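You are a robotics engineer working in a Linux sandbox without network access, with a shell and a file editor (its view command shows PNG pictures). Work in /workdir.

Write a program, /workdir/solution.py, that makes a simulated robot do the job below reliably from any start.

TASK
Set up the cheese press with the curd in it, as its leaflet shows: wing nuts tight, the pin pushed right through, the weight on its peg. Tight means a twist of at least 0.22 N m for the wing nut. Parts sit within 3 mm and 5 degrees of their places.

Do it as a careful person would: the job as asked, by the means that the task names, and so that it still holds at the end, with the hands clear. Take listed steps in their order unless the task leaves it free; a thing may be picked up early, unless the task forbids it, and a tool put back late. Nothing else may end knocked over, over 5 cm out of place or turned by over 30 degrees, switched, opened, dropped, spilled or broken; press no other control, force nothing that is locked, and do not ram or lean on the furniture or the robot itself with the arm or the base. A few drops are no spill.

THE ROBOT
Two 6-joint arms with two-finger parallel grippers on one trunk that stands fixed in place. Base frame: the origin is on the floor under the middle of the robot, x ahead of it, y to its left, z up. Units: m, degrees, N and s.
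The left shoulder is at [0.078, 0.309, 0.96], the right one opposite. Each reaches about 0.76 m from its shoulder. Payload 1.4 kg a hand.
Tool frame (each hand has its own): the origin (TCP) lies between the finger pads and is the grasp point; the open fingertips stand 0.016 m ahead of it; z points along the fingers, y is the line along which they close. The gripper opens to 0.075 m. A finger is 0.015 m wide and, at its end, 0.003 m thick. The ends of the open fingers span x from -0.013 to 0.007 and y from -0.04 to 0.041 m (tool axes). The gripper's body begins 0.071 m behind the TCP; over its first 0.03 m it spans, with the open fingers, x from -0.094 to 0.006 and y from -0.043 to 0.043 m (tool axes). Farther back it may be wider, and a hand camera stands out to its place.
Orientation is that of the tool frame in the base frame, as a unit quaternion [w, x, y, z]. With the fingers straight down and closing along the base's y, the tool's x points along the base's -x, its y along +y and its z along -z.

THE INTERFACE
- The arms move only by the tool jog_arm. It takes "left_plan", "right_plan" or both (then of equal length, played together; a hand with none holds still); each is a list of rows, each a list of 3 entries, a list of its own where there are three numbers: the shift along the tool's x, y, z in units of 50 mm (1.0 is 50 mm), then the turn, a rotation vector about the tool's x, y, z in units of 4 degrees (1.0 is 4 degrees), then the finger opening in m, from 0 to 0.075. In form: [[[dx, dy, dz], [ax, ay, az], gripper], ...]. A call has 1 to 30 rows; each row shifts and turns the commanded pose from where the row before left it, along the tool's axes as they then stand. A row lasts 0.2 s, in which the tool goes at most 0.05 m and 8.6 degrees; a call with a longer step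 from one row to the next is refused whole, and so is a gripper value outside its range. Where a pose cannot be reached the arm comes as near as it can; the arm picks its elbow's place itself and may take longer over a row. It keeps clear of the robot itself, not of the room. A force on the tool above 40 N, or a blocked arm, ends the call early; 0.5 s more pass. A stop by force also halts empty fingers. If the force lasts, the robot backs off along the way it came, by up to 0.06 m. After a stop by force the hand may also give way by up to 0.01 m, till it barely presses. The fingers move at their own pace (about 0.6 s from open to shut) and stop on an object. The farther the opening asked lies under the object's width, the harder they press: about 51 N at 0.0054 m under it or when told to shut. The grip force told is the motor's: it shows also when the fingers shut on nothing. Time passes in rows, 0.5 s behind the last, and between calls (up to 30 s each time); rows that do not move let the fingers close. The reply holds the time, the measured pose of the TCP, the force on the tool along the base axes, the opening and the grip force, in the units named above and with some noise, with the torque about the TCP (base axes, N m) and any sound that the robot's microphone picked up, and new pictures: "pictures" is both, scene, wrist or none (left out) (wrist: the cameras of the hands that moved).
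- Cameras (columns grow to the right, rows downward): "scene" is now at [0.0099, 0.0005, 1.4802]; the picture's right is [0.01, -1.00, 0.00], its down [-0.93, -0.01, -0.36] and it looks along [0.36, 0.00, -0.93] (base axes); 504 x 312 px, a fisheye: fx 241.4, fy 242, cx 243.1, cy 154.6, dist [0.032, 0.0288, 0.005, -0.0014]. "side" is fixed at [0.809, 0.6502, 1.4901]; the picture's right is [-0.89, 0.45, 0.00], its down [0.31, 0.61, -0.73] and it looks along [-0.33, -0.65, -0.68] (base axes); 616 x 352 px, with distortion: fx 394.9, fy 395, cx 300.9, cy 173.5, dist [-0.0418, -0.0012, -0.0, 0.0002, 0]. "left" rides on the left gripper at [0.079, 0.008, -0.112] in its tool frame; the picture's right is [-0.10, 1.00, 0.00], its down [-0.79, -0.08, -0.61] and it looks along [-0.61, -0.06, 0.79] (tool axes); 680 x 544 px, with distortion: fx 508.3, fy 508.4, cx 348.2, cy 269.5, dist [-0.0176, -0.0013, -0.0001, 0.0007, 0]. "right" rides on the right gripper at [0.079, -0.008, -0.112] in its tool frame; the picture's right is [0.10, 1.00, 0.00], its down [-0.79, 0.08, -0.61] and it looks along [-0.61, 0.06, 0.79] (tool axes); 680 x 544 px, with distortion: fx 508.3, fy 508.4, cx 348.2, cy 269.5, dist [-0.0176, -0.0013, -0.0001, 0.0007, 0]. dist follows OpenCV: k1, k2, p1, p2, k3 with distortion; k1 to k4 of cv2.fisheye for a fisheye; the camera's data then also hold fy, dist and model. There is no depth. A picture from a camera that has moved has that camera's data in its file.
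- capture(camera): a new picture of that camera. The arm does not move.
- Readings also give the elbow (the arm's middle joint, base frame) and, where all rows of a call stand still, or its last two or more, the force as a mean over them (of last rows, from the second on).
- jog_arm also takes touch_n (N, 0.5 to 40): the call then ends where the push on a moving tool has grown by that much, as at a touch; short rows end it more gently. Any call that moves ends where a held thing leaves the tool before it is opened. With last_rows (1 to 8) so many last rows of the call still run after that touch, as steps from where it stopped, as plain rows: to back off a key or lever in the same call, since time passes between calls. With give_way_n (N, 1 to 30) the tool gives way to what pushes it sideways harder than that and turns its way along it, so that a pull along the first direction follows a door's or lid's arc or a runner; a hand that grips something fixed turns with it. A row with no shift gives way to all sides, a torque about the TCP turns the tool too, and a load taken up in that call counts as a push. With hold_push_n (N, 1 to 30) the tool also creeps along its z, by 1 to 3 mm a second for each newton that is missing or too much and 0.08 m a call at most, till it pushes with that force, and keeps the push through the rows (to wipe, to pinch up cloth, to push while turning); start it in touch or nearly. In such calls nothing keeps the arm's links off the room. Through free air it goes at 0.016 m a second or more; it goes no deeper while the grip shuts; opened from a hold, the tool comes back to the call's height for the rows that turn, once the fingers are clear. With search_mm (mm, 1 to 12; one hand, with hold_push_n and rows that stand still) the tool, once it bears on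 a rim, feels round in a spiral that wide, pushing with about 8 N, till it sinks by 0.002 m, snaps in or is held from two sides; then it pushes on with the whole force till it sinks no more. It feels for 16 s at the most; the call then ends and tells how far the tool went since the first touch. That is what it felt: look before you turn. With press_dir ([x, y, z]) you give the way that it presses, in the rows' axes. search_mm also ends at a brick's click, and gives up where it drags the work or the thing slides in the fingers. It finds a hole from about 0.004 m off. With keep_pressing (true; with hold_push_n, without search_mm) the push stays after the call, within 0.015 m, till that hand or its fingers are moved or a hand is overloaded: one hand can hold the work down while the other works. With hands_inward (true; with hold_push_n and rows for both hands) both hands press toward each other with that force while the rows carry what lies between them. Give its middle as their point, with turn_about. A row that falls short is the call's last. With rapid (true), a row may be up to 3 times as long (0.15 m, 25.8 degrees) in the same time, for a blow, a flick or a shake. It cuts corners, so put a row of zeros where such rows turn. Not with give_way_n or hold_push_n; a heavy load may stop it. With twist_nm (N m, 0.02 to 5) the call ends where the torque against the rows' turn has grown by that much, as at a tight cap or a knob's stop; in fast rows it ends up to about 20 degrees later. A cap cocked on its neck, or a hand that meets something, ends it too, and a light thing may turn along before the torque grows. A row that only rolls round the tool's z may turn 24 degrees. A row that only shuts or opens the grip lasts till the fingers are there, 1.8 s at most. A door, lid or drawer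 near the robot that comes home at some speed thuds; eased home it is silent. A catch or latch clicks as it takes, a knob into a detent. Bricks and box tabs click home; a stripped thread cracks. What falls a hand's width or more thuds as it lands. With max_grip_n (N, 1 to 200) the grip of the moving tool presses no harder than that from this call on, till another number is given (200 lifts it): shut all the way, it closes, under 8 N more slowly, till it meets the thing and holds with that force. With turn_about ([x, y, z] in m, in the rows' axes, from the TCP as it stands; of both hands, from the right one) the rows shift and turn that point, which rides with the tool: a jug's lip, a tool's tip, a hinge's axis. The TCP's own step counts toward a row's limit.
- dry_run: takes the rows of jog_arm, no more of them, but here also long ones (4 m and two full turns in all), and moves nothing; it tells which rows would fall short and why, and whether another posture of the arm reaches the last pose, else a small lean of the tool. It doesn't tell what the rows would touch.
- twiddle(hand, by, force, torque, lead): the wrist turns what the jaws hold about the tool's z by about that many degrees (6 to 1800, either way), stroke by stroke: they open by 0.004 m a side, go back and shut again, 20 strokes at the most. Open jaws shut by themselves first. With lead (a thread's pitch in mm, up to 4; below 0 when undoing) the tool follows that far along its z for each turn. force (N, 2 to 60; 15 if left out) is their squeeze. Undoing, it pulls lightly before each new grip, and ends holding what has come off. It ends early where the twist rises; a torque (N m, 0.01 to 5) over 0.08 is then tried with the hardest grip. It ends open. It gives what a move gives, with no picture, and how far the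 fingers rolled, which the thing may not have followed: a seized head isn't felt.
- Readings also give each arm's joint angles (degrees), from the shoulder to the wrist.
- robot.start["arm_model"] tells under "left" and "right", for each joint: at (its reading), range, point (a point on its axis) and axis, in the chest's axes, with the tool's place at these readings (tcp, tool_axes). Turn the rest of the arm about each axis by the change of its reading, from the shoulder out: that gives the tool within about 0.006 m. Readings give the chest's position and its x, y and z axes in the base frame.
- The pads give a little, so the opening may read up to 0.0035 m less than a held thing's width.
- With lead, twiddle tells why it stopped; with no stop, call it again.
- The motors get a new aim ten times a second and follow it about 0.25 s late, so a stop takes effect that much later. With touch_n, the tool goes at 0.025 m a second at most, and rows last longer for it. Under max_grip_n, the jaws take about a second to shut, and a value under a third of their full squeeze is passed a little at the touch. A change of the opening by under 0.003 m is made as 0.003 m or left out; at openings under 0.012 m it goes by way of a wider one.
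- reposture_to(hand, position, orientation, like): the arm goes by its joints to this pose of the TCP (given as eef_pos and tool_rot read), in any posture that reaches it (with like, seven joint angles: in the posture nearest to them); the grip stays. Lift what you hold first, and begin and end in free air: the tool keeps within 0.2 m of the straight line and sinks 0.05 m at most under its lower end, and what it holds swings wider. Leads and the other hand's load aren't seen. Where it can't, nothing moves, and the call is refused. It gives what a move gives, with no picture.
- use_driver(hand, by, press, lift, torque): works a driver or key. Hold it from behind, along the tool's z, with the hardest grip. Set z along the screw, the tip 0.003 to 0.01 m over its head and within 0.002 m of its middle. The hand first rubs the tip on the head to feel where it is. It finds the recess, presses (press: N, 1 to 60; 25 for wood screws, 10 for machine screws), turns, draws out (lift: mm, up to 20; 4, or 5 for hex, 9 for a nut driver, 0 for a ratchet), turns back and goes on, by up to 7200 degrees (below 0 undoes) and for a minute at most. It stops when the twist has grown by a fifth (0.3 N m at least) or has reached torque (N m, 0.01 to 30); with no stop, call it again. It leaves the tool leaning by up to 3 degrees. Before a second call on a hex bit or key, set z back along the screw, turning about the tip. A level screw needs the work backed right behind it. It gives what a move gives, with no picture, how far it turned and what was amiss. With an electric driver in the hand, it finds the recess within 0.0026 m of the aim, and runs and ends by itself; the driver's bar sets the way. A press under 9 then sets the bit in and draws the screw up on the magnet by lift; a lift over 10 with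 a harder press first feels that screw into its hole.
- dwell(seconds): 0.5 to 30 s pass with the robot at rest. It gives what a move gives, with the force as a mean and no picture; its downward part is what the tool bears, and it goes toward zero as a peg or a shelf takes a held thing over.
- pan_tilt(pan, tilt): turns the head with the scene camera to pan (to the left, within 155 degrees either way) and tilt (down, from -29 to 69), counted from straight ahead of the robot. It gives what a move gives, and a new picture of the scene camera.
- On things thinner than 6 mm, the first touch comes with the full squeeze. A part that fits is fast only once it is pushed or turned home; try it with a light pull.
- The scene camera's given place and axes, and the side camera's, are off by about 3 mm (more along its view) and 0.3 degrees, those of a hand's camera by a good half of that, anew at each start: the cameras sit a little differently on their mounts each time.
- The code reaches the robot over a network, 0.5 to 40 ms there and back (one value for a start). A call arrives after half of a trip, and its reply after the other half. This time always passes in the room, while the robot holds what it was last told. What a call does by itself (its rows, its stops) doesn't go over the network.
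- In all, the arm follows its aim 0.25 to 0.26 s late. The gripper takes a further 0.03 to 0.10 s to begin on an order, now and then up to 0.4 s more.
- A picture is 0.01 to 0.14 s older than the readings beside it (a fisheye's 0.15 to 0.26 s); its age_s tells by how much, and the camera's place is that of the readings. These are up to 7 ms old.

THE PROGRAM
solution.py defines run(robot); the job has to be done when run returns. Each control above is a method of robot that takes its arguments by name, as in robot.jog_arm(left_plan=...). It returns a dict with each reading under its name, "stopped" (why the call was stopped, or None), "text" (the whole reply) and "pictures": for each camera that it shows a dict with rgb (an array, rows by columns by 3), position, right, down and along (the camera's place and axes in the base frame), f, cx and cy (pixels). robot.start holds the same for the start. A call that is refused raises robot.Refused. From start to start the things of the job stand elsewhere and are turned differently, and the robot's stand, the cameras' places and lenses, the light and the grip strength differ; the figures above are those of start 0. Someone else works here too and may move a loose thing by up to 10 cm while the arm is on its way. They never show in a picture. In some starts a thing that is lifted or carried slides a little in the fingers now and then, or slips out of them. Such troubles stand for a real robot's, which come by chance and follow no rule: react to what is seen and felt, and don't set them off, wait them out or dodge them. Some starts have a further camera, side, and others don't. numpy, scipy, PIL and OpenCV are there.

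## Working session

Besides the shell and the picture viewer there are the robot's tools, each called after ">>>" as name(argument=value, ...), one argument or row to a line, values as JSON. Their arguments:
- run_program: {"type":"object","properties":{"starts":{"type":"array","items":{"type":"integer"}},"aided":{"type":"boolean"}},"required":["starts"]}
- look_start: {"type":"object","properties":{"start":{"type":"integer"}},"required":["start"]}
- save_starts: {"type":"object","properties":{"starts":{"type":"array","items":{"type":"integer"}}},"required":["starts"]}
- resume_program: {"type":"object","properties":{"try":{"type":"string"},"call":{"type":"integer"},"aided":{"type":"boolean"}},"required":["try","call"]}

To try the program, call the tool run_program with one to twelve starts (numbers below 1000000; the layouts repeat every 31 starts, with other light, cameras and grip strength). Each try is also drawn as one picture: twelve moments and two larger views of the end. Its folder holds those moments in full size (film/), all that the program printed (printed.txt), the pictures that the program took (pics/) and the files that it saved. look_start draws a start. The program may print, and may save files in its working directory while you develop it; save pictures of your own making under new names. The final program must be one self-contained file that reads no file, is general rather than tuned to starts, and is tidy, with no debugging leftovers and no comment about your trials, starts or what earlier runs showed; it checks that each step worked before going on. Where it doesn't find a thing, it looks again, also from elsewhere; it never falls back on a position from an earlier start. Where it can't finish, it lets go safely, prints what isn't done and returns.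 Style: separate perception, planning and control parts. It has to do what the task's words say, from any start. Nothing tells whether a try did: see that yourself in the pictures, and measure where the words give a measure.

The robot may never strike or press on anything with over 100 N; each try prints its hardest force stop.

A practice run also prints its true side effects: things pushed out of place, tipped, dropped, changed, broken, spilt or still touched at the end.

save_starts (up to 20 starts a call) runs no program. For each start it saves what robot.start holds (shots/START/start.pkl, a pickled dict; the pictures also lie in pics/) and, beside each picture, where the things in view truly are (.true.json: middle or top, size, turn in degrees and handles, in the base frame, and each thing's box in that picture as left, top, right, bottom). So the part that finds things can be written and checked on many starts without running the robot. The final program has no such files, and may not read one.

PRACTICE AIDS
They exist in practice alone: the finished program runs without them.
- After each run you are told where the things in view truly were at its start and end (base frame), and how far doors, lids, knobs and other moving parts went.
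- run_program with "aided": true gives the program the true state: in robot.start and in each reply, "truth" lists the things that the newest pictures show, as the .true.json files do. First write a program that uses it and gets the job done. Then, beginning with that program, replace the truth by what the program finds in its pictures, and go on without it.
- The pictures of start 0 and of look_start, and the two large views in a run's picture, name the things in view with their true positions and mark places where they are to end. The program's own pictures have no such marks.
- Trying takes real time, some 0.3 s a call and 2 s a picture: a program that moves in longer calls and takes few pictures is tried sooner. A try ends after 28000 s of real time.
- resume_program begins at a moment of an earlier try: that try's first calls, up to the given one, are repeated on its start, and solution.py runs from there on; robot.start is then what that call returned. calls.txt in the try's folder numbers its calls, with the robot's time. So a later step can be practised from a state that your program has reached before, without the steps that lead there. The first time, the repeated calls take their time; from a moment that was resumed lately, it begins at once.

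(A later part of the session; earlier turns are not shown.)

```bash
cd /workdir; cat src/80_hands.py
```

```text
class Hands:
    """What the two hands can do with the things of a scene."""

    PARK = np.array([-22, 4, 98, 75, 90, 0]) * DEG

    def __init__(self, robot):
        self.rig, self.docking = Rig(robot), None
        self.arms = self.rig.arms
        self.scene = Scene({hand: arm.limb for hand, arm in self.arms.items()})

    def space(self, arm, **options):
        return Space(self.scene, arm.hand, self.rig.postures(), **options)

    def partner(self, arm):
        return self.arms[other_than(arm.hand)]

    def move(self, arm, joints, close=()):
        """Goes round what is in the way."""
        probes = hand_probes(max(arm.gap, arm.opening), self.scene.held(arm.hand))
        stops = self.space(arm, close=[*close, *self.nearby(arm, probes)]).route(arm.joints(), joints, probes)
        if stops is None:
            raise Trouble(f"the {arm.hand} arm finds no free way")
        self.rig.travel(arm, stops)

    def nearby(self, arm, probes):
        points = carry(arm.tool(), probes)
        return [thing for thing in self.scene.things if thing.parent not in HANDS
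                and thing.shape.distance(carry(inverse(thing.pose()), points)).min() < 0.01]

    def park(self, *arms):
        for arm in arms or self.arms.values():
            if effort(arm.joints(), self.PARK) > 0.15:
                self.move(arm, self.PARK)

    def parked(self):
        """The postures of the arms when they are out of each other's way."""
        return {hand: Posture(arm.limb, self.PARK, 0, WIDE_OPEN) for hand, arm in self.arms.items()}

    # ---- Looking ----

    def look_round(self, count):
        """Pictures of the whole table from both hands, taken from above whatever may stand on it."""
        scene, views = self.scene, []
        cells = np.pad(scene.cells(0.03), ((0, 0), (0, 1)), constant_values=TABLE_TOP + 0.02)
        middle = np.mean([board.middle()[1] for board in scene.all("board")])
        for hand, arm in self.arms.items():
            arm.opening = WIDE_OPEN
            own = cells[((cells[:, 1] - middle) * arm.limb.side > -0.12) & (cells[:, 0] < 0.77)]
            for joints in survey_postures(self.space(arm), self.rig.lenses[hand], own, arm.joints(), count, scene.rng):
                with contextlib.suppress(Trouble):
                    self.move(arm, joints)
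                    views.append(self.rig.look(hand))
            self.park(arm)
        return views

    def watch(self, arm, points, eyes, distances, later=(), screens=()):
        """Takes the hand's camera to where it shows the points, across the way in which the eyes look."""
        probes = hand_probes(WIDE_OPEN)
        if self.space(arm).room(arm.joints()[None], probes)[0] < 0.02:
            self.park(arm)
        arm.opening, screens = WIDE_OPEN, [*screens, *self.partner(arm).posture.bodies()]
        for joints in viewpoints(self.space(arm, later=later), self.rig.lenses[arm.hand], points, screens, eyes,
                                 self.scene.rng, distances)[:10]:
            if self.space(arm).route(arm.joints(), joints, probes, [0.018]):
                try:
                    self.move(arm, joints)
                    return True
                except Trouble:
                    self.park(arm)
        return False

    def inspect(self, thing, radius):
        """Looks for a thing from two or three sides, within a radius of where it was."""
        middle, views = thing.middle(), []
        arm = min(self.arms.values(), key=lambda arm: (bool(self.scene.held(arm.hand)), norm(arm.chain.foot - middle)))
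        self.park(self.partner(arm))
        points = np.vstack([carry(thing.pose(), at_most(thing.shape.sparse, 24)[0]),
                            middle + grid(*[both(radius / 2)] * 2, [0])])
        screens = [(t.shape, t.pose(self.rig.postures())) for t in self.scene.things
                   if t is not thing and t.kind != "board"]
        far = 0.2 + 0.6 * (radius + thing.shape.reach)
        for count in range(3):
            if self.watch(arm, points, [view.pose()[:3, 3] for view in views], (far, far + 0.1), screens=screens):
                views.append(self.rig.look(arm.hand))
            if count and views and self.scene.locate(thing, views, radius):
                return True
        return False

    # ---- Taking and letting go ----

    def track(self, arm, thing):
        """Looks at a thing in front of the hand; False if it is no longer there."""
        views = [self.rig.look(arm.hand)]
        self.scene.follow(views, [*self.scene.all("base"), thing] if thing.parent else [thing])
        return self.scene.fit(thing, views) > 0.45 or self.scene.catch(thing, views) > 0.33

    def reach_for(self, arm, thing, take):
        """Brings the open fingers round a thing; False if it is no longer where it was."""
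        def tool():
            return thing.pose() @ take.take

        def miss(short):
            return norm(carry(arm.tool(), stroke.focus) - carry(stroke.before(tool(), short), stroke.focus))

        if not self.scene.held(other_than(arm.hand)):
            self.park(self.partner(arm))
        arm.opening = take.pinch.opening
        self.move(arm, arm.reaching(tool() @ shift(-Z * BACK)), [thing])
        if not self.track(arm, thing):
            return False
        thing.recentre()
        stroke = Stroke(arm.chain, tool(), tool()[:3, 2], grid([0], both(arm.opening / 2), [FINGERTIP]), 0.028)
        for allowed in np.linspace(2, 4, 8) * MM:
            self.rig.stroke(arm, stroke, tool(), stroke.length)
            if not self.track(arm, thing):
                return False
            if miss(stroke.length) < allowed + MM:
                self.rig.stroke(arm, stroke, tool())
                if not self.track(arm, thing) or miss(0) < allowed:
                    return True
                self.rig.glide(arm, stroke.before(tool(), BACK))
        raise Trouble(f"the fingers do not get round the {thing.kind}")

    def holds(self, arm):
        """Whether the hand's camera shows its part between the fingers."""
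        thing = self.scene.held(arm.hand)
        return self.scene.catch(thing, [self.rig.look(arm.hand)], [thing]) > 0.3

    def pick(self, thing, take):
        """Takes a thing and lifts it; False if it is no longer where it was."""
        arm = self.arms[take.hand]
        if not self.reach_for(arm, thing, take):
            return False
        tool = arm.tool()
        self.rig.grip(arm, 0, SQUEEZE.get(thing.kind, 25))
        take.attach(thing, tool, arm.gap)
        arm.burden = BURDEN.get(thing.kind, 0)
        self.rig.advance(arm, Z * BACK, 0.008)
        if not self.holds(arm):
            raise Trouble(f"the {thing.kind} is not in the hand as it should be")
        return True

    def let_go(self, arm):
        """Eases the grip, opens the fingers a little and draws them back."""
        width, arm.burden = arm.gap, 0
        self.rig.relax(arm)
        for spare in (0.003, 0.006, 0.009, 0.016) if width > 0.04 else (0.016,):
            self.rig.grip(arm, min(WIDE_OPEN, width + spare))
        self.rig.advance(arm, -0.035 * arm.tool()[:3, 2], 0.007)

    def put_down(self, arm, stage):
        thing = self.scene.held(arm.hand)
        costs = stage.table(self.space(arm, close=self.scene.press()), inverse(thing.local())[None], arm.gap)[0]
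        if costs.min() == np.inf:
            raise Trouble(f"the {thing.kind} cannot be put down as it is held")
        pose = stage.poses[np.argmin(costs)]
        tool = shift(-Z * 0.002) @ pose @ inverse(thing.local())
        self.move(arm, arm.reaching(shift(Z * 0.032) @ tool), [thing])
        stroke = Stroke(arm.chain, tool, -Z, carry(thing.local(), thing.shape.middle)[None], 0.016)
        self.rig.stroke(arm, stroke, tool, stroke.length)
        self.scene.follow([self.rig.look(arm.hand)], [thing])
        self.rig.stroke(arm, stroke, shift(-Z * 0.002) @ pose @ inverse(thing.local()))
        thing.assume(pose, FREE)
        self.let_go(arm)

    def drag(self, base, take, way, after):
        """Pulls the base by a rod, unless it is no longer where it was."""
        arm = self.arms[take.hand]
        if not self.reach_for(arm, base, take):
            return
        self.rig.grip(arm, 0, SQUEEZE["base"])
        last = shift(way) @ arm.tool()
        path = arm.line(arm.tool(), last, 0.008)
        extras = [arm.exerting(joints, 5 * unit(way), arm.chain.tool(joints)[:3, 3]) for joints in path]
        self.rig.send({arm: arm.glide_rows(path, extras) + arm.still(1)}, may_stop=True)
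        base.assume(levelled(shift((arm.tool() - last)[:3, 3]) @ after), LEVEL)
        self.let_go(arm)

    # ---- Fitting parts ----

    def present(self, arm, seat):
        """Brings the held part in front of its seat."""
        scene = self.scene
        self.docking = docking = Docking(self.space(arm, close=scene.press()), scene.held(arm.hand),
                                         scene.all(seat.host)[0], seat, arm.gap)
        self.move(arm, arm.reaching(docking.tool(seat.depth + 0.02)), scene.press())
        self.measure(14)
        self.rig.glide(arm, docking.tool(seat.depth + 0.015))
        self.attend(arm)

    def attend(self, arm):
        """Brings the other hand's camera to where it sees the part meet its fit."""
        scene, docking, postures = self.scene, self.docking, self.rig.postures()
        last = docking.tool(docking.drop)
        later = np.nan_to_num(arm.chain.solve(np.array([last, last @ shift(-Z * 0.035)])))
        screens = [(t.shape, t.pose(postures)) for t in scene.press() + [docking.thing]]
        watching = self.watch(self.partner(arm), docking.sights(scene.press()), [arm.limb.camera.pose(postures)[:3, 3]],
                              (0.22, 0.48), later, screens)
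        docking.eyes = HANDS if watching else [arm.hand]
        self.measure(14)

    def measure(self, reach=8):
        """Looks how the held part stands to its seat."""
        scene, thing = self.scene, self.docking.thing
        views, things = [self.rig.look(hand) for hand in self.docking.eyes], scene.press() + [thing]
        scene.follow(views, [*scene.all("base"), thing], things, (reach, reach // 2))
        for doubted in (*scene.all("base"), thing):
            if scene.fit(doubted, views) < 0.4 and scene.catch(doubted, views, things) < 0.22:
                raise Trouble(f"the {doubted.kind} is not where it should be")
        scene.follow(views, things, things, (3, 3))
        return self.docking.errors(self.rig.postures())

    def enter(self, arm):
        """Lines the part up in front of its fit and makes the stroke that brings it in."""
        def tool():
            return shift(docking.trim) @ docking.tool(max(seat.depth - seat.entry, docking.drop - 0.5 * MM))

        docking, seat = self.docking, self.docking.seat
        stroke = Stroke(arm.chain, tool(), -docking.way(), carry(docking.thing.local(), seat.foci), seat.entry + 0.011)
        self.rig.stroke(arm, stroke, tool(), seat.entry + 0.011)
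        self.measure()
        for allowed in np.linspace(1, 1.8, 4) * MM + norm(docking.trim):
            self.rig.stroke(arm, stroke, tool(), seat.entry + 0.007)
            if self.measure()[1] < allowed:
                break
        self.rig.stroke(arm, stroke, tool())
        if seat.push:
            self.rig.scrub(arm, tool(), stroke.focus, stroke.way, seat.push)

    def sink(self, arm):
        """Works the part along its fit for as long as it goes, only a little at a time till it is surely in."""
        docking, depth = self.docking, self.docking.seat.depth
        last, (lift, aside, _) = depth + 0.5 * MM, self.measure()
        while docking.drop + 0.0015 < lift < last - MM and aside < 0.003:
            bite, size = (0.06, 1) if lift < depth - 0.004 else (0.007, 0.8)
            self.rig.ease(arm, docking.tool(lift), docking.tool(max(docking.drop - 0.003, lift - bite)), 0.003, size)
            last, (lift, aside, _) = lift, self.measure()
        return lift, aside

    def insert(self, arm):
        """Brings the part in, as far as it is to go before it is let go."""
        depth, end = self.docking.seat.depth, self.docking.drop
        for allowed in np.linspace(1.8, 3, 8) * MM:
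            self.enter(arm)
            lift, aside = self.sink(arm)
            if lift < end + np.clip((depth - end) / 5, 0.002, 0.006) and aside < allowed:
                return
            self.docking.missed(self.rig.postures(), self.scene.rng)
            self.back_out(arm)
        raise Trouble(f"the {self.docking.thing.kind} does not go into its place")

    def back_out(self, arm):
        docking, depth = self.docking, self.docking.seat.depth
        if docking.thing.kind == "pin" and docking.errors(self.rig.postures())[0] < depth - 0.003:
            self.wriggle(arm, depth)
        lift, aside, _ = docking.errors(self.rig.postures())
        if lift < depth + 0.01 and aside < 0.02:
            self.rig.advance(arm, docking.way() * (depth + 0.012 - lift))

    def leave(self, arm):
        """Lets go of a part in its seat, and looks whether it stays there."""
        docking, self.docking = self.docking, None
        docking.settle(self.rig.postures())
        try:
            self.let_go(arm)
        except Trouble:
            self.park(self.partner(arm), arm)
        if not self.scene.confirm(docking.thing, [self.rig.look(hand) for hand in docking.eyes]):
            raise Trouble(f"the {docking.thing.kind} does not sit well")

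    # ---- The pin ----

    def wriggle_rows(self, arm, push):
        lift = self.docking.errors(self.rig.postures())[0]
        return arm.wriggle_rows(self.docking.tool(lift), self.docking.pose(lift)[:3, 3], -push * self.docking.way())

    def wriggle(self, arm, end):
        """Twists the pin along its tight fit to a lift, or as far as it goes; a plain push would shove the press."""
        lifts = [self.measure()[0]]
        sense = np.sign(lifts[0] - end)
        while sense * (lifts[-1] - end) > 0 and (len(lifts) < 4 or sense * (lifts[-4] - lifts[-1]) > MM):
            self.rig.send({arm: self.wriggle_rows(arm, sense * PIN_PUSH)})
            lifts.append(self.measure()[0])
        self.rig.relax(arm)
        return lifts[-1]

    def start_pin(self, arm):
        """Brings the pin through the first cheek of the fork, up to the lever."""
        for _ in range(8):
            self.enter(arm)
            if self.measure()[1] < 0.002 and self.wriggle(arm, AT_LEVER) < self.docking.seat.depth - 0.004:
                return
            self.docking.missed(self.rig.postures(), self.scene.rng)
            self.back_out(arm)
        raise Trouble("the pin does not find the hole in the fork")

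    def thread_lever(self, arm):
        """The other hand holds the lever level, and shifts it to and fro till the pin finds its hole."""
        def level(shifts):
            lowered = shift(np.outer(shifts, X) - Z * MM) @ turn(-Y * 1.2 * DEG, seat.foci[0])
            return bridge.pose() @ seat.pose @ lowered @ inverse(lever.local())

        helper, (lever,), bridge = self.partner(arm), self.scene.all("lever"), self.docking.host
        seat = next(seat for seat in seats() if seat.kind == "lever")
        take = Levelling(self.scene, self.rig.postures(), helper.hand).best(arm.joints())
        if not self.reach_for(helper, lever, take):
            raise Trouble("the lever is not in its fork")
        try:
            self.rig.grip(helper, 0, 10)
            lever.assume(inverse(helper.tool()) @ lever.pose(), spread_of(0.6, 0.3), helper.hand, seat.foci[0])
            self.scene.follow([self.rig.look(helper.hand)], [lever])
            for sweep in np.minimum(np.arange(7) * 0.75, 3) * MM:
                self.rig.settle(helper, level([0])[0])
                centres = helper.centres(level(sweep * np.sin(np.linspace(0, 2 * np.pi, 24))))
                self.rig.send({arm: self.wriggle_rows(arm, PIN_PUSH), helper: helper.hum_rows(centres, 0.9)})
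                if self.measure()[0] < IN_LEVER:
                    break
        finally:
            threaded = self.docking.errors(self.rig.postures())[0] < IN_LEVER
            lever.assume(seat.pose if threaded else seat.tipping @ seat.pose, PINNED if threaded else seat.spread,
                         bridge, seat.foci[0])
            self.let_go(helper)

    def insert_pin(self, arm):
        """Works the pin through the fork and the lever till its head meets the fork."""
        pin = self.docking.thing
        pin.assume(pin.local(), spread_of(0.7, 0.6), arm.hand, pin.pivot)
        self.start_pin(arm)
        lift = AT_LEVER
        for _ in range(4):
            if lift > IN_LEVER:
                with contextlib.suppress(Trouble):
                    self.thread_lever(arm)
                self.attend(arm)
            lift = self.wriggle(arm, -MM)
            if lift < 0.0025:
                return
        raise Trouble("the pin does not go right through")

    # ---- The wing nuts ----

    def screw(self, nut, take, angle):
        """One stroke on a nut; True once it is down on the bridge and tight."""
        arm, rig = self.arms[take.hand], self.rig
        if not self.reach_for(arm, nut, take):
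            raise Trouble("the nut is not on its rod")
        rig.grip(arm, 0, 20)
        if arm.gap < take.pinch.width - 0.006:
            self.let_go(arm)
            return False
        start, gap = arm.tool(), nut.local()[2, 3] - BRIDGE_TOP * MM
        axis = pose_of(nut.parent.pose()[:3, :3], nut.pose()[:3, 3])
        step = (7.4 if gap > MM else 3.5) * DEG
        tight = False
        if not rig.wind(arm, start, axis, np.linspace(0, angle, int(angle / step) + 2)[1:], twist_nm=0.2):
            tight = gap < 0.0025 and self.firm(arm, axis)
        turned = -rotation_vector(arm.tool() @ inverse(start))[2]
        turned = (turned + np.pi / 2) % (2 * np.pi) - np.pi / 2
        nut.assume(nut.local() @ shift(-Z * turned * PITCH * MM / (2 * np.pi)) @ turn(-Z * turned), ON_THREAD, nut.parent)
        self.scene.follow([rig.look(arm.hand)], [nut.parent, nut])
        self.let_go(arm)
        return tight

    def firm(self, arm, axis):
        """Goes on turning in small steps; True once the twist is well beyond what is asked for."""
        self.rig.grip(arm, 0, 200)
        start = arm.tool()
        for angle in np.arange(1, 20, 1.2) * DEG:
            if not self.rig.wind(arm, start, axis, [angle]):
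                break
            if arm.twist(axis[:3, 3], -axis[:3, 2]) > FIRM_TWIST:
                return True
        return False

    # ---- After a mishap ----

    def disengage(self):
        """Takes the hands away from whatever they touch; a part that is still held stays in its hand."""
        for arm in sorted(self.arms.values(), key=lambda arm: bool(self.scene.held(arm.hand))):
            thing = self.scene.held(arm.hand)
            with contextlib.suppress(Trouble):
                if thing and not self.holds(arm) and arm.gap < 0.003:
                    self.scene.things.remove(thing)
                    self.let_go(arm)
                elif thing and self.docking:
                    self.docking.eyes = [arm.hand]
                    self.back_out(arm)
                elif not thing and not arm.opening:
                    self.let_go(arm)
            with contextlib.suppress(Trouble):
                self.park(arm)
        self.docking = None
        self.park()

    def unload(self, arm):
        """Puts the held part on a free place: as it should stand if that can be done, else as it is held."""
        thing = self.scene.held(arm.hand)
        mover = Mover(self.scene, self.rig.postures(), thing)
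        try:
            self.put_down(arm, mover.staging())
        except Trouble:
            if not thing.parent:
                raise
            self.put_down(arm, mover.as_held())
```

```bash
cd /workdir; cat src/50_space.py src/70_rig.py
```

```text
# ======================================================================================
# Planning
# ======================================================================================

class Space:
    """The room as one arm has to keep clear of it.

    The table and the things that are seen from close by may be come nearer to: gaps to them count
    threefold. The other arm may be given further postures that it is going to take.
    """

    FAR = 0.04
    TRAVEL = np.array([0.5, 0.5, 0.4, 0.25, 0.2, 0.13])

    def __init__(self, scene, hand, postures, without=(), close=(), later=()):
        self.scene, self.limb, self.nearer = scene, postures[hand].limb, 3 if close else 1
        self.chain, self.postures = self.limb.chain, postures
        other = postures[other_than(hand)]
        self.other = other.limb.chain, np.array([other.joints(), *later])
        self.bodies = [(t.shape, t.pose(postures), self.nearer if t in close or t.kind in FLAT else 1)
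                       for t in scene.things if t.parent != hand and t not in without]

    def distance(self, points):
        """How far the points are from everything, up to FAR."""
        flat = points.reshape(-1, 3)
        gaps = np.minimum(self.scene.room_distance(flat, self.nearer), self.FAR)
        low, high = flat.min(axis=0) - self.FAR, flat.max(axis=0) + self.FAR
        for shape, pose, factor in self.bodies:
            corners, far = carry(pose, shape.corners), self.FAR / factor
            first, last = corners.min(axis=0), corners.max(axis=0)
            if np.all(first < high) and np.all(last > low):
                near = np.flatnonzero(np.all((flat > first - far) & (flat < last + far), axis=1))
                gaps[near] = np.minimum(gaps[near], factor * shape.distance(carry(inverse(pose), flat[near])))
        return gaps.reshape(points.shape[:-1])

    def arm_room(self, joints):
        """Room round the forearm and wrist; the other arm is given a wide berth."""
        centres, radii = self.chain.balls(joints)
        apart = self.chain.apart(joints, *self.other).min(axis=1) - 0.03
        beside = np.min(self.scene.room_distance(centres) - radii, axis=-1)
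        return np.minimum(apart, beside)

    def rod_room(self, tools):
        """Room between the palm and the rods, which are thin enough to pass between its probes."""
        rods = grid(RODS, [0], np.linspace(DECK, ROD_TOP - 4, 12)) * MM
        return np.min([factor * (PALM.distance(carry(inverse(tools) @ pose, rods)).min(axis=-1) - 0.004)
                       for shape, pose, factor in self.bodies if shape is SHAPES["base"]] + [np.ones(len(tools))], 0)

    def room(self, joints, probes):
        """The least gap at each posture; probes are points of the hand and its load in the tool frame."""
        gaps = [np.zeros(0)]
        for batch in np.array_split(joints, 1 + len(joints) * len(probes) // 60000) if len(joints) else ():
            tools = self.chain.tool(batch)
            gaps.append(np.min([self.distance(carry(tools, probes)).min(axis=-1), self.rod_room(tools),
                                self.arm_room(batch)], axis=0))
        return np.concatenate(gaps)

    def retreats(self, joints):
        """Postures with the hand drawn back, higher up and nearer to the shoulder."""
        tool = self.chain.tool(joints)
        inward = unit((self.chain.foot - tool[:3, 3]) * [1, 1, 0])
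        tools = [shift(Z * up + inward * back) @ turn(np.cross(Z, inward) * swing * DEG, tool[:3, 3]) @ tool
                 for up, back, swing in ((0.05, 0, 0), (0.1, 0.03, 0), (0.1, 0, 20), (0.17, 0.06, 15), (0.24, 0.08, 30))]
        tools += [shift(Z * up) @ tool @ shift(-Z * back) for up, back in ((0, 0.05), (0, 0.09), (0.05, 0.08))]
        found = np.vstack([self.chain.solve(np.array(tools)), np.r_[joints[0], np.array([15, 75, 55, 90]) * DEG, joints[5]]])
        return found[self.chain.spare(found) > 2 * DEG]

    def route(self, first, last, probes, margins=(0.018, 0.007)):
        """Postures to pass on the shortest free way between two, or None."""
        stops = np.array([first, last, *self.retreats(first), *self.retreats(last)])
        ends, spare = self.chain.tool(stops[:2])[:, :3, 3], self.room(stops[:2], probes) - 2 * MM
        travel = np.abs(stops[:, None] - stops) @ self.TRAVEL

        @functools.cache
        def free(leg, margin):
            path = np.linspace(*stops[list(leg)], int(travel[leg] / 0.015) + 2)
            away = norm(self.chain.tool(path)[:, None, :3, 3] - ends)
            return np.all(self.room(path, probes) > np.minimum(margin, np.min(spare + 11 * margin * away, axis=1)))

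        for margin in margins:
            lengths = travel + 0.03
            while (before := dijkstra(lengths, indices=0, return_predecessors=True)[1])[1] >= 0:
                way = [1]
                while way[0]:
                    way.insert(0, before[way[0]])
                blocked = next((leg for leg in zip(way, way[1:]) if not free(leg, margin)), None)
                if not blocked:
                    return list(stops[way[1:]])
                lengths[blocked] = np.inf
        return None


def hand_probes(gap, load=None):
    """Points on the hand, and on the thing that it holds, in the tool frame."""
    (palm, _), *fingers = hand_bodies(np.eye(4), gap)
    points = [thinned(palm.sparse, 0.022)] + [carry(pose, shape.sparse) for shape, pose in fingers]
    points += [carry(pose, shape.edges[shape.edges[:, 0, 2] > -0.015, 0]) for shape, pose in fingers]
    return np.vstack(points + ([carry(load.local(), load.shape.sparse)] if load else []))


def effort(first, last):
    return np.abs(last - first) @ [1, 1, 1, 0.7, 0.7, 0.5]


def aimed_postures(limb, targets, distances, rng, wide=0.15):
    """Reachable postures whose hand camera looks at the targets from these distances."""
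    count, chain = len(targets), limb.chain
    bearing = np.arctan2(*(targets - chain.foot)[:, 1::-1].T)
    yaw, pitch, lean = rng.uniform([-110, -30, -35], [110, 45, 35], (count, 3)).T * DEG
    axes = tool_axes(bearing + yaw, pitch, lean)
    mount = limb.camera.local()
    rays = unit(rng.uniform([-wide, -0.42, 1], [wide, -0.1, 1], (count, 3)))
    offsets = mount[:3, 3] + distances[:, None] * spin(mount, rays)
    joints = chain.solve(pose_of(axes, targets - (axes @ offsets[..., None])[..., 0]))
    radius = norm((chain.tool(np.nan_to_num(joints))[:, :3, 3] - chain.foot)[:, :2])
    return joints[(chain.spare(joints) > 7 * DEG) & (radius > 0.25) & (np.abs(joints[:, 0]) < 75 * DEG)]


def sight(limb, lens, joints, points):
    """How well the open hand's camera shows each point from each posture, 0 to 1, and from where."""
    tools = limb.chain.tool(joints)
    cameras = tools @ limb.camera.local()
    local = carry(inverse(cameras), points)
    pixels = lens.project(local)
    mask = lens.covered([(shape, inverse(limb.camera.local()) @ pose)
                         for shape, pose in hand_bodies(np.eye(4), WIDE_OPEN)], 12)
    shown = lens.shows(pixels, 25) & (sample(mask, pixels, cv2.INTER_NEAREST) == 0)
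    return shown * np.minimum(1, (0.33 / norm(local)) ** 2), unit(cameras[:, None, :3, 3] - points)


def survey_postures(space, lens, cells, start, count, rng):
    """Postures whose pictures together show the cells, from more than one side."""
    targets = cells[rng.integers(len(cells), size=4000)]
    joints = aimed_postures(space.limb, targets, rng.uniform(0.3, 0.48, len(targets)), rng)[:500]
    joints = joints[space.room(joints, hand_probes(WIDE_OPEN)) > 0.025]
    quality, ways = sight(space.limb, lens, joints, cells)
    quality = quality * np.clip(1.5 * ways[..., 2], 0, 1)
    chosen, want = [], np.ones(quality.shape)
    for _ in range(count):
        best = np.argmax(np.sum(quality * want, axis=1))
        alike = np.exp(-(angle_between(ways, ways[best]) / (20 * DEG)) ** 2)
        want *= 1 - np.sqrt(quality[best]) * (0.6 + 0.35 * alike)
        chosen.append(joints[best])
    ordered = [start]
    while chosen:
        ordered.append(chosen.pop(int(np.argmin(effort(ordered[-1], np.array(chosen))))))
    return ordered[1:]


def viewpoints(space, lens, points, screens, eyes, rng, distances=(0.22, 0.33)):
    """Postures that show the points past the screens, the best first; they look across the eyes' way."""
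    middle, count = points.mean(axis=0), 4000
    joints = aimed_postures(space.limb, np.tile(middle, (count, 1)), rng.uniform(*distances, count), rng, 0.45)
    joints = joints[space.arm_room(joints) > 0.03][:500]
    if not len(joints):
        return joints
    quality, ways = sight(space.limb, lens, joints, points)
    places = (space.chain.tool(joints) @ space.limb.camera.local())[:, :3, 3]
    merit = np.clip(4 * ways[:, 0, 2], 0, 1) / norm(places - middle) ** 0.7
    for eye in eyes:
        merit *= np.minimum(np.sin(angle_between(places - middle, eye - middle)), 0.93) + 0.05
    best = np.argsort(-merit * quality.mean(axis=1))[:300]
    best = best[space.room(joints[best], hand_probes(WIDE_OPEN)) > 0.03][:50]
    shown = [np.mean(quality[i] * in_sight(points, places[i], screens, 2 * MM)) for i in best]
    return joints[best[np.argsort(-merit[best] * np.square(shown))]]


# ======================================================================================
# Control
# ======================================================================================

class Friction:
    """By how much each joint's command has to pass its aim: a droop, and a lead the way it is heading."""

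    def __init__(self):
        self.value = np.array([[0, -0.2, -0.2, 0, 0, 0], [0.43, 1.1, 1.05, 0.8, 0.82, 0.88]]).T * DEG
        self.doubt = np.tile(np.diag([0.3, 0.2]) ** 2, (6, 1, 1))

    def wander(self, share):
        self.doubt += min(share, 1) * np.diag([0.2, 0.07]) ** 2

    def learn(self, heading, lag, noise):
        """Takes in what the joints lag behind after a move, or after a hum without heading; noise is in degrees."""
        self.wander(0.08)
        rows = np.c_[np.abs(heading) if heading.any() else np.ones(6), heading]
        spread = (self.doubt @ rows[..., None])[..., 0]
        gain = spread / (np.sum(spread * rows, axis=1) + noise ** 2)[:, None]
        self.value += gain * np.clip(lag, -1.5 * DEG, 1.5 * DEG)[:, None]
        self.doubt -= gain[:, :, None] * spread[:, None]

    def droop(self):
        return self.value[:, 0]

    def lead(self):
        return self.value[:, 1].clip(0.15 * DEG, 2.2 * DEG)


class Stroke:
    """The last stretch to a pose of the tool.

    Friction lets a joint that hardly moves stop anywhere. So the hand turns a little while its foci
    go straight along the way: then every joint keeps moving, and the stroke ends alike each time.
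    """

    LEAST = np.array([0.6, 1.4, 1.4, 1.1, 1.1, 1.1]) * DEG
    TURNS = grid(*[np.linspace(-4, 4, 13) * DEG] * 3)

    def __init__(self, chain, tool, way, foci, length):
        self.way, self.focus, self.length, self.turn = way, foci.mean(axis=0), length, self.TURNS
        last, first, farthest = (chain.solve(self.before(tool, length * count)) for count in range(3))
        aside = norm(np.cross(np.cross(self.TURNS[:, None], spin(tool, foci - self.focus)), way)).max(axis=1)
        moves = np.minimum(np.abs(last - first), np.sign(last - first) * (first - farthest))
        costs = (np.sum(np.clip(1 - moves / self.LEAST, 0, 1.3) ** 2, axis=1) + (aside / 0.003) ** 2
                 + (norm(self.TURNS) / (14 * DEG)) ** 2 + 9 * (chain.spare(farthest) < 2 * DEG))
        self.turn = self.TURNS[np.argmin(np.nan_to_num(costs, nan=np.inf))]

    def before(self, tool, distance):
        """The tool's pose that far before the end."""
        return shift(-self.way * distance) @ turn(-self.turn * distance / self.length, carry(tool, self.focus)) @ tool


class Arm:
    """Turns wanted joint angles into rows.

    Friction keeps each joint behind its command, so the command leads by that much. A hum shakes the
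    joints free of it, which lets a part find its own way along a fit.
    """

    STIFFNESS = np.array([80, 80, 80, 10, 10, 10.0])
    HUM = np.array([2.7, 2.4, -2.2, -2.7, 2.8, 2.7])

    def __init__(self, start, hand):
        self.hand, self.limb, self.friction = hand, Limb(start, hand), Friction()
        self.chain, self.reckoned = self.limb.chain, self.limb.reckoned
        self.heading, self.play = np.zeros(6), np.zeros(6)
        self.opening, self.burden, self.posture = WIDE_OPEN, 0, None
        self.note(start)
        self.rest_command()

    def note(self, reading):
        read = self.reckoned.solve(read_tool(reading, self.hand))
        told = np.array(reading[self.hand + "_joint angles"])[Chain.JOINTS] * DEG
        read = read if np.abs(read - told).max() < DEG else told
        last, self.gap = self.posture, reading[self.hand + "_finger_gap"]
        self.posture = Posture(self.limb, read, self.play, self.gap)
        if last:
            self.posture.error.value = last.error.value * np.exp(-effort(last.read, read) / 1.5)
            self.friction.wander(effort(last.read, read))

    def rest_command(self):
        """After a stop the robot's command is where the arm stands."""
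        self.command = self.posture.read.copy()
        self.command_pose = self.reckoned.tool(self.command)

    def joints(self):
        return self.posture.joints()

    def tool(self):
        return self.posture.pose()

    def reaching(self, tools):
        joints = self.chain.solve(tools)
        if np.min(self.chain.spare(joints)) < 0.5 * DEG:
            raise Trouble(f"the {self.hand} arm does not reach")
        return joints

    def line(self, first, last, step):
        """Postures a step apart on the hand's straight way from one pose to another."""
        length = max(norm((last - first)[:3, 3]), 0.1 * norm(rotation_vector(last @ inverse(first))))
        return self.reaching(between(first, last, np.linspace(0, 1, int(length / step) + 2)[1:]))

    def exerting(self, joints, force, at, torque=(0, 0, 0)):
        """The extra lead with which the arm exerts a force at a point, and a torque."""
        return self.chain.screws(joints).T @ np.r_[force, np.cross(at, force) + torque] / self.STIFFNESS

    def command_for(self, joints, heading):
        """The command that brings the joints to these true angles, each heading this way or standing."""
        self.heading, self.play = heading, np.where(heading, heading, self.play)
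        self.aim = joints - self.limb.bend(joints - self.joints() + self.posture.read, self.play) - self.posture.error.value
        return (self.aim + self.friction.droop() + self.friction.lead() * heading
                + self.exerting(joints, Z * self.burden, self.chain.tool(joints)[:3, 3]))

    def rows_to(self, command, least=1):
        """Rows from the present command to a new one."""
        command, count = command.clip(*(self.chain.limits + [0.01, -0.01]).T), least
        while True:
            poses = self.reckoned.tool(np.linspace(self.command, command, count + 1))
            poses[0] = self.command_pose
            steps = inverse(poses[:-1]) @ poses[1:]
            shifts, turns = steps[:, :3, 3], rotation_vector(steps)
            size = max(norm(shifts).max() / 0.048, norm(turns).max() / (8.3 * DEG))
            if size <= 1:
                break
            count = max(count + 1, int(count * size))
        self.command, self.command_pose = command, poses[-1]
        return [[(s / 0.05).tolist(), (t / (4 * DEG)).tolist(), self.opening] for s, t in zip(shifts, turns)]

    def glide_rows(self, path, extras=None):
        """Rows through true joint angles; extras are added to the lead."""
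        rows, reached = [], self.joints()
        for joints, extra in zip(path, np.zeros(len(path)) if extras is None else extras):
            moving = np.abs(joints - reached) > 0.08 * DEG
            rows += self.rows_to(self.command_for(joints, np.sign(joints - reached) * moving) + extra)
            reached = np.where(moving, joints, reached)
        return rows + self.still(1)

    def stroke_rows(self, first, last):
        """Rows that bring the joints to rest at one posture and then, all together, to another."""
        heading = np.sign(last - first)
        rows = self.glide_rows([first]) + self.rows_to(self.command_for(first, heading))
        return rows + self.rows_to(self.command_for(last, heading), 3) + self.still(2)

    def centres(self, tools):
        """The commands about which the arm hums to be at these poses."""
        self.play = np.zeros(6)
        return np.array([self.command_for(joints, np.zeros(6)) for joints in self.reaching(tools)])

    def hum_rows(self, centres, size, to_come=0):
        """Rows that shake about each command in turn; that fades unless there are more beats to come."""
        beats = to_come + np.arange(len(centres))[::-1]
        shakes = np.outer(np.minimum(size, 0.45 + 0.11 * beats) * (-1) ** beats, self.HUM * self.friction.lead())
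        return [row for command in (*(centres + shakes), centres[-1]) for row in self.rows_to(command)]

    def wriggle_rows(self, tool, centre, force):
        """Rows that keep up a force at a point while the hand twists to and fro about the force's line."""
        angles = 15 * DEG * np.tile([0.5, 1, 0.5, 0, -0.5, -1, -0.5, 0], 3)
        path = self.reaching(turn(unit(force) * angles[:, None], centre) @ tool)
        return self.glide_rows(path, [self.exerting(joints, force, centre) for joints in path])

    def scrub_rows(self, joints, heading, focus, way, push, sideways):
        """Rows that keep pushing along the way while a sideways force of these sizes goes round."""
        across = unit(np.cross(way, Z if abs(way[2]) < 0.7 else X))
        forces = push * way + sideways[:, None] * (rotation(way * np.arange(len(sideways))[:, None] * 60 * DEG) @ across)
        command = self.command_for(joints, heading * [0, 1, 1, 0, 0, 0])
        return [row for force in forces for row in self.rows_to(command + self.exerting(joints, force, focus))]

    def twist(self, centre, way):
        """The torque about an axis that the joints' lag is sure to give beyond their friction."""
        rates = np.linalg.solve(self.chain.screws(self.joints()), np.r_[np.cross(centre, way), way]) * self.STIFFNESS
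        doubt = norm(rates * [0.1, 0.25, 0.25, 0.25, 0.25, 0.25]) * DEG
        return rates @ (self.aim - self.posture.read) - min(2 * doubt, 0.18)

    def learn(self, noise):
        """To be called after a move through free air."""
        self.friction.learn(self.heading, self.aim - self.posture.read, noise)

    def still(self, count):
        return [[[0, 0, 0], [0, 0, 0], self.opening]] * count


class Rig:
    """The robot's calls, with the latest readings kept in the arms."""

    def __init__(self, robot):
        self.robot, self.reading = robot, robot.start
        self.arms = {hand: Arm(robot.start, hand) for hand in HANDS}
        self.lenses = {hand: Lens(robot.start["pictures"][hand]) for hand in HANDS}

    def postures(self):
        return {hand: arm.posture for hand, arm in self.arms.items()}

    def note(self, reading):
        self.reading = reading
        for arm in self.arms.values():
            arm.note(reading)

    def send(self, plans, may_stop=False, **options):
        """Plays the rows of one arm, or of both together; False if the robot ended them early."""
        count = max(map(len, plans.values()))
        plans = {arm: rows + arm.still(count - len(rows)) for arm, rows in plans.items()}
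        for first in range(0, count, 30):
            call = {arm.hand + "_plan": rows[first:first + 30] for arm, rows in plans.items()}
            try:
                self.note(self.robot.jog_arm(**call, pictures="none", **options))
                reason = self.reading["stopped"] or "out of reach" in self.reading["text"] and "out of reach"
            except self.robot.Refused as refusal:
                reason = str(refusal)
            if reason:
                for arm in plans:
                    self.rest(arm)
                if not may_stop:
                    raise Trouble(f"a move was stopped: {reason}")
                return False
        return True

    def rest(self, arm):
        """After a stop: makes the pose in which the arm stands the one that further rows start from."""
        arm.rest_command()
        x, y, z, w = Rotation.from_matrix(arm.command_pose[:3, :3]).as_quat()
        with contextlib.suppress(self.robot.Refused):
            self.note(self.robot.reposture_to(hand=arm.hand, position=arm.command_pose[:3, 3].tolist(),
                                              orientation=[w, x, y, z], like=np.insert(arm.command / DEG, 2, 0).tolist()))

    def ease(self, arm, first, last, step=0.003, size=1.0):
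        """A straight move that gives way to a light touch."""
        shares = np.r_[np.linspace(0, 1, len(arm.line(first, last, step)) + 1)[1:], np.ones(7)]
        centres = arm.centres(between(first, last, shares))
        for beats in np.array_split(np.arange(len(shares)), 1 + (len(shares) - 1) // 28):
            self.send({arm: arm.hum_rows(centres[beats], size, len(shares) - 1 - beats[-1])})

    def settle(self, arm, tool):
        """A short and exact move through free air."""
        for _ in range(3):
            self.ease(arm, arm.tool(), tool, 0.003, 1.2)
            arm.learn(0.15)
            if norm((arm.tool() - tool)[:3, 3]) < MM:
                break

    def travel(self, arm, stops):
        """A long move through free air, which slows down at its end."""
        last = stops[-2] if len(stops) > 1 else arm.joints()
        ease = min(0.5, 0.04 / (effort(last, stops[-1]) + 1e-9))
        self.send({arm: arm.glide_rows([*stops[:-1], stops[-1] + (last - stops[-1]) * ease, stops[-1]])})
        arm.learn(0.5)

    def glide(self, arm, tool, step=0.008):
        """A straight move of the hand."""
        self.send({arm: arm.glide_rows(arm.line(arm.tool(), tool, step)) + arm.still(1)})

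    def advance(self, arm, vector, step=0.005):
        self.glide(arm, shift(vector) @ arm.tool(), step)

    def stroke(self, arm, stroke, tool, short=0):
        """Makes the stroke to a pose, or rehearses it in free air, ending this far short of the pose."""
        ends = arm.reaching(np.array([stroke.before(tool, short + stroke.length), stroke.before(tool, short)]))
        self.send({arm: arm.stroke_rows(*ends)})
        if short:
            arm.learn(0.1)

    def scrub(self, arm, tool, focus, way, push):
        """Rubs a part round on the rim that it has met, so that it slips into the fit."""
        self.send({arm: arm.scrub_rows(arm.reaching(tool), arm.heading, carry(tool, focus), way, push,
                                      np.linspace(0.9, 1.3, 12))})

    def wind(self, arm, start, axis, angles, **limit):
        """Turns the hand clockwise from a pose about an axis, following a thread; False if it is stopped."""
        centre, way = axis[:3, 3], -axis[:3, 2]
        turns = way * np.reshape(angles, (-1, 1))
        path = arm.reaching(shift(turns * PITCH * MM / (2 * np.pi)) @ turn(turns, centre) @ start)
        return self.send({arm: arm.glide_rows(path, [arm.exerting(q, way, centre) for q in path])}, True, **limit)

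    def grip(self, arm, opening, force=None):
        arm.opening = opening
        self.send({arm: arm.still(3)}, **({"max_grip_n": force} if force else {}))

    def relax(self, arm):
        """Stops pressing on what the hand touches."""
        self.send({arm: arm.rows_to(arm.command_for(arm.joints(), np.zeros(6)))})

    def look(self, hand):
        picture = self.robot.capture(camera=hand)["pictures"][hand]
        return View(picture, self.arms[hand].limb.camera, self.postures())

    def look_from_head(self, pan, tilt):
        self.note(self.robot.pan_tilt(pan=pan, tilt=tilt))
        self.note(self.robot.dwell(seconds=0.5))
        picture = self.robot.capture(camera="scene")["pictures"]["scene"]
        return View(picture, Frame(read_camera(picture), spread_of(4, 0.35)), self.postures())
```

```bash
cd /workdir; cat dev/dry.py; cat dev/x_t.py; sleep 500; cat tmp/o1.txt tmp/o2.txt | cut -c1-260
```

```text
"""dry run without perception: dry.py [-v] START|ckpath ...  (runs /workdir/solution.py's run on the kinematic fake)"""
import sys, os, runpy, pickle, traceback; sys.path[:0] = ['/workdir/dev', '/workdir/tmp']
import numpy as np, fake
def dry(arg, verbose):
    G = {'__name__': 'sol'}; exec(compile(open('/workdir/solution.py').read(), 'solution.py', 'exec'), G); S = G['_S']
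    s = int(arg.split('_start')[1].split('/')[0]) if '/' in arg else int(arg)
    robot = fake.Fake(s % 31); DEG = G['DEG']
    class V:
        def __init__(v, cam, post): v.camera, v.postures = cam, post
        def pose(v): return v.camera.pose(v.postures)
    G['Rig'].look = lambda r, h: V(r.arms[h].limb.camera, r.postures())
    G['Scene'].follow = lambda *a, **k: None; G['Scene'].review = lambda *a: None; G['Scene'].catch = G['Scene'].fit = lambda *a: 1; G['Scene'].locate = lambda *a: True; S['last'] = ''
    G['Rig'].scrub = lambda *a: None; G['Arm'].twist = lambda *a: 1; G['BURDEN'].clear(); ex = G['Arm'].exerting; G['Arm'].exerting = lambda a, q, f, *r: ex(a, q, f, *r) * (np.linalg.norm(f) < 4)
    G['checkpoint'] = lambda label, **k: G['say']('== CK', label) if verbose else None
    if not verbose:
        G['say'] = lambda *a: print(*[str(x)[:110] for x in a]) if any(w in str(a) for w in os.environ.get('SHOW', '!!,NO VIEW,stage,level').split(',')) else None
    reach = G['Hands'].reach_for
    def reach_for(h, arm, t, take): robot.width = take.pinch.width - 0.001; return reach(h, arm, t, take)
    G['Hands'].reach_for = reach_for
    def begin(_):
        S['robot'] = robot
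        if '/' in arg:
            job, label, extra = G['undump'](arg); fresh = G['seats']()
            for a, b in zip(fresh, job.seats): a.thing = b.thing
            job.seats = fresh
            for h, a in job.rig.arms.items():
                if not hasattr(a, 'friction'): a.friction, a.play = G['Friction'](), np.zeros(6)
                robot.T[h], robot.q[h] = a.command_pose.copy(), a.posture.read.copy()
            robot.r.update(job.rig.reading)
        else:
            import sv
            _, sc, _ = sv.found(s); job, label, extra = G['Job'](robot), 'survey', {}; job.done = 1
            job.scene.table.__dict__.update(near=sc.table.near, left=sc.table.left, right=sc.table.right, leaflets=sc.table.leaflets)
            S['job'] = job; job.scene.unseen_height = 0.16; job.hands.park(); job.scene.unseen_height = 0
            job.scene.things = [G['Thing'](t.kind, t.pose(), G['FREE']) for t in sc.things]
        S['job'] = job
        return job, label, extra
    rec = G['Job'].recover
    def recover(job):
        if job.mishaps == 1: G['dump']((job, 'fail', {}), f'/workdir/tmp/j/base_start{s}/fail.pkl')
        rec(job)
    G['Job'].recover = recover
    G['begin'] = begin; t0 = os.times()[0]
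    try: G['run'](robot)
    except Exception: print(traceback.format_exc()[-900:])
    print(f'--- {s}: t {robot.r["t"]:.0f} cpu {os.times()[0]-t0:.0f} done {sum(bool(x.thing) for x in S["job"].seats)}', flush=True)
if __name__ == '__main__':
    os.chdir('/workdir/tmp')
    for a in sys.argv[1:]:
        if a != '-v': dry(a, '-v' in sys.argv)
def run(robot):
    job, label, extra = begin(robot)
    try: job.bring_base(); job.hands.park()
    except Trouble as e:
        print(e); H = job.hands; base = job.scene.all('base')[0]
        for a in H.arms.values():
            pr = hand_probes(max(a.gap, a.opening)); sp = H.space(a, close=H.nearby(a, pr))
            T = a.tool()
            print(a.hand, a.joints() / DEG, a.gap, a.opening, [t.kind for t in H.nearby(a, pr)], 'room', sp.room(a.joints()[None], pr) / MM, 'dist', sp.distance(carry(T, pr)).min() / MM, 'rod', sp.rod_room(T[None]) / MM, 'arm', sp.arm_room(a.joints()[None]) / MM, 'tool in base', (inverse(base.pose()) @ T)[:3, 2:].T * [[1], [1000]], 'park', sp.room(H.PARK[None], pr) / MM)
plan bridge right pinch 8 cost 7.7 tilt 15 -> stage
plan lever right pinch 16 cost 10.4 tilt 30 -> stage
plan pin right pinch 3 cost 20.4 tilt 14 -> stage
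level right pinch 1 cost 0.9 with gap 0.9
--- 0: t 1383 cpu 38 done 13
plan dish left pinch 3 cost 9.4 tilt 29 -> stage
plan bridge right pinch 8 cost 12.0 tilt 31 -> stage
plan pin right pinch 5 cost 22.1 tilt 15 -> stage
level right pinch 1 cost 0.7 with gap 0.7
--- 1: t 1336 cpu 44 done 13
plan lever right pinch 31 cost 12.7 tilt 31 -> stage
level left pinch 9 cost 2.0 with gap 2.0
--- 2: t 1400 cpu 22 done 13
plan dish left pinch 3 cost 9.5 tilt 29 -> stage
plan nut right pinch 5 cost 9.8 tilt 0 -> stage
plan lever right pinch 16 cost 11.5 tilt 32 -> stage
level left pinch 16 cost 2.3 with gap 2.3
--- 3: t 1463 cpu 37 done 13
plan pin right pinch 5 cost 15.4 tilt 0 -> stage
level right pinch 0 cost 1.0 with gap 1.0
--- 4: t 1377 cpu 34 done 13
plan dish left pinch 3 cost 9.4 tilt 14 -> stage
plan lever right pinch 16 cost 11.9 tilt 30 -> stage
plan pin right pinch 3 cost 18.4 tilt 15 -> stage
!! While fitting the pin: the right arm finds no free way.
plan pin right pinch 2 cost 17.5 tilt 15 -> stage
level right pinch 1 cost 0.7 with gap 0.7
--- 5: t 1372 cpu 51 done 13
plan dish left pinch 3 cost 9.3 tilt 26 -> stage
plan nut right pinch 3 cost 10.3 tilt 3 -> stage
plan nut right pinch 5 cost 10.5 tilt 0 -> stage
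plan lever right pinch 11 cost 12.8 tilt 30 -> stage
plan pin right pinch 3 cost 19.2 tilt 15 -> stage
level left pinch 16 cost 2.3 with gap 3.1
--- 6: t 1416 cpu 58 done 13
plan follower left pinch 0 cost 3.3 tilt 0 -> stage
plan nut right pinch 7 cost 11.5 tilt 0 -> stage
plan lever right pinch 17 cost 12.2 tilt 45 -> stage
level left pinch 10 cost 3.1 with gap 3.1
--- 7: t 1297 cpu 30 done 13
plan dish left pinch 3 cost 9.4 tilt 14 -> stage
plan bridge right pinch 8 cost 8.4 tilt 15 -> stage
plan nut right pinch 3 cost 12.1 tilt 30 -> stage
plan lever right pinch 11 cost 14.6 tilt 15 -> stage
level right pinch 0 cost 1.1 with gap 1.1
--- 8: t 1396 cpu 39 done 13
plan dish left pinch 2 cost 9.9 tilt 15 -> stage
plan lever right pinch 16 cost 12.8 tilt 33 -> stage
plan pin right pinch 3 cost 16.3 tilt 0 -> stage
!! While fitting the pin: the left arm finds no free way.
!! While fitting the pin: the left arm finds no free way.
!! While fitting the pin: the left arm finds no free way.
--- 9: t 1236 cpu 37 done 11
plan dish left pinch 3 cost 9.1 tilt 19 -> stage
plan bridge right pinch 5 cost 7.4 tilt 30 -> stage
plan nut right pinch 7 cost 12.7 tilt 30 -> stage
plan pin right pinch 2 cost 17.1 tilt 2 -> stage
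!! While fitting the pin: the left arm finds no free way.
!! While fitting the pin: the left arm finds no free way.
!! While fitting the pin: the left arm finds no free way.
--- 11: t 1573 cpu 55 done 11
plan bridge right pinch 5 cost 8.8 tilt 30 -> stage
plan pin right pinch 4 cost 14.8 tilt 0 -> stage
level left pinch 10 cost 3.5 with gap 3.5
--- 12: t 1296 cpu 30 done 13
plan dish left pinch 2 cost 8.1 tilt 15 -> stage
plan bridge right pinch 5 cost 7.4 tilt 0 -> stage
plan nut right pinch 5 cost 10.4 tilt 0 -> stage
plan lever right pinch 21 cost 13.9 tilt 45 -> stage
plan pin right pinch 3 cost 16.2 tilt 1 -> stage
level left pinch 10 cost 3.1 with gap 3.1
plan weight right pinch 0 cost 5.1 tilt 0 -> stage
--- 14: t 1391 cpu 56 done 13
plan pin right pinch 2 cost 15.6 tilt 1 -> stage
level right pinch 0 cost 1.2 with gap 1.2
--- 15: t 1257 cpu 30 done 13
plan dish left pinch 1 cost 8.3 tilt 15 -> stage
plan lever right pinch 16 cost 11.4 tilt 34 -> stage
level left pinch 1 cost 0.8 with gap 0.8
--- 16: t 1353 cpu 27 done 13
plan dish right pinch 4 cost 12.6 tilt 35 -> stage
plan lever right pinch 17 cost 12.6 tilt 45 -> stage
level left pinch 2 cost 2.5 with gap 2.5
--- 18: t 1383 cpu 24 done 13
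plan nut right pinch 5 cost 12.3 tilt 0 -> stage
plan lever right pinch 16 cost 10.8 tilt 32 -> stage
!! While fitting the pin: the left arm finds no free way.
!! While fitting the pin: the left arm finds no free way.
!! While fitting the pin: the left arm finds no free way.
--- 19: t 1428 cpu 70 done 11
!! While fitting the plunger: the right arm finds no free way.
!! While fitting the plunger: the right arm finds no free way.
!! While fitting the plunger: the right arm finds no free way.
--- 20: t 958 cpu 20 done 9
!! While fitting the lever: no hand can take the lever.
!! While fitting the lever: no hand can take the lever.
!! While fitting the lever: no hand can take the lever.
--- 21: t 1230 cpu 103 done 10
plan nut right pinch 4 cost 35.9 tilt 17 -> stage
plan nut right pinch 3 cost 17.8 tilt 30 -> stage
plan lever right pinch 17 cost 11.3 tilt 36 -> stage
plan pin right pinch 2 cost 14.1 tilt 0 -> stage
level right pinch 1 cost 0.6 with gap 0.6
--- 26: t 1254 cpu 64 done 13
plan lever right pinch 16 cost 10.3 tilt 25 -> stage
level left pinch 25 cost 3.1 with gap 3.1
--- 27: t 1361 cpu 22 done 13
```

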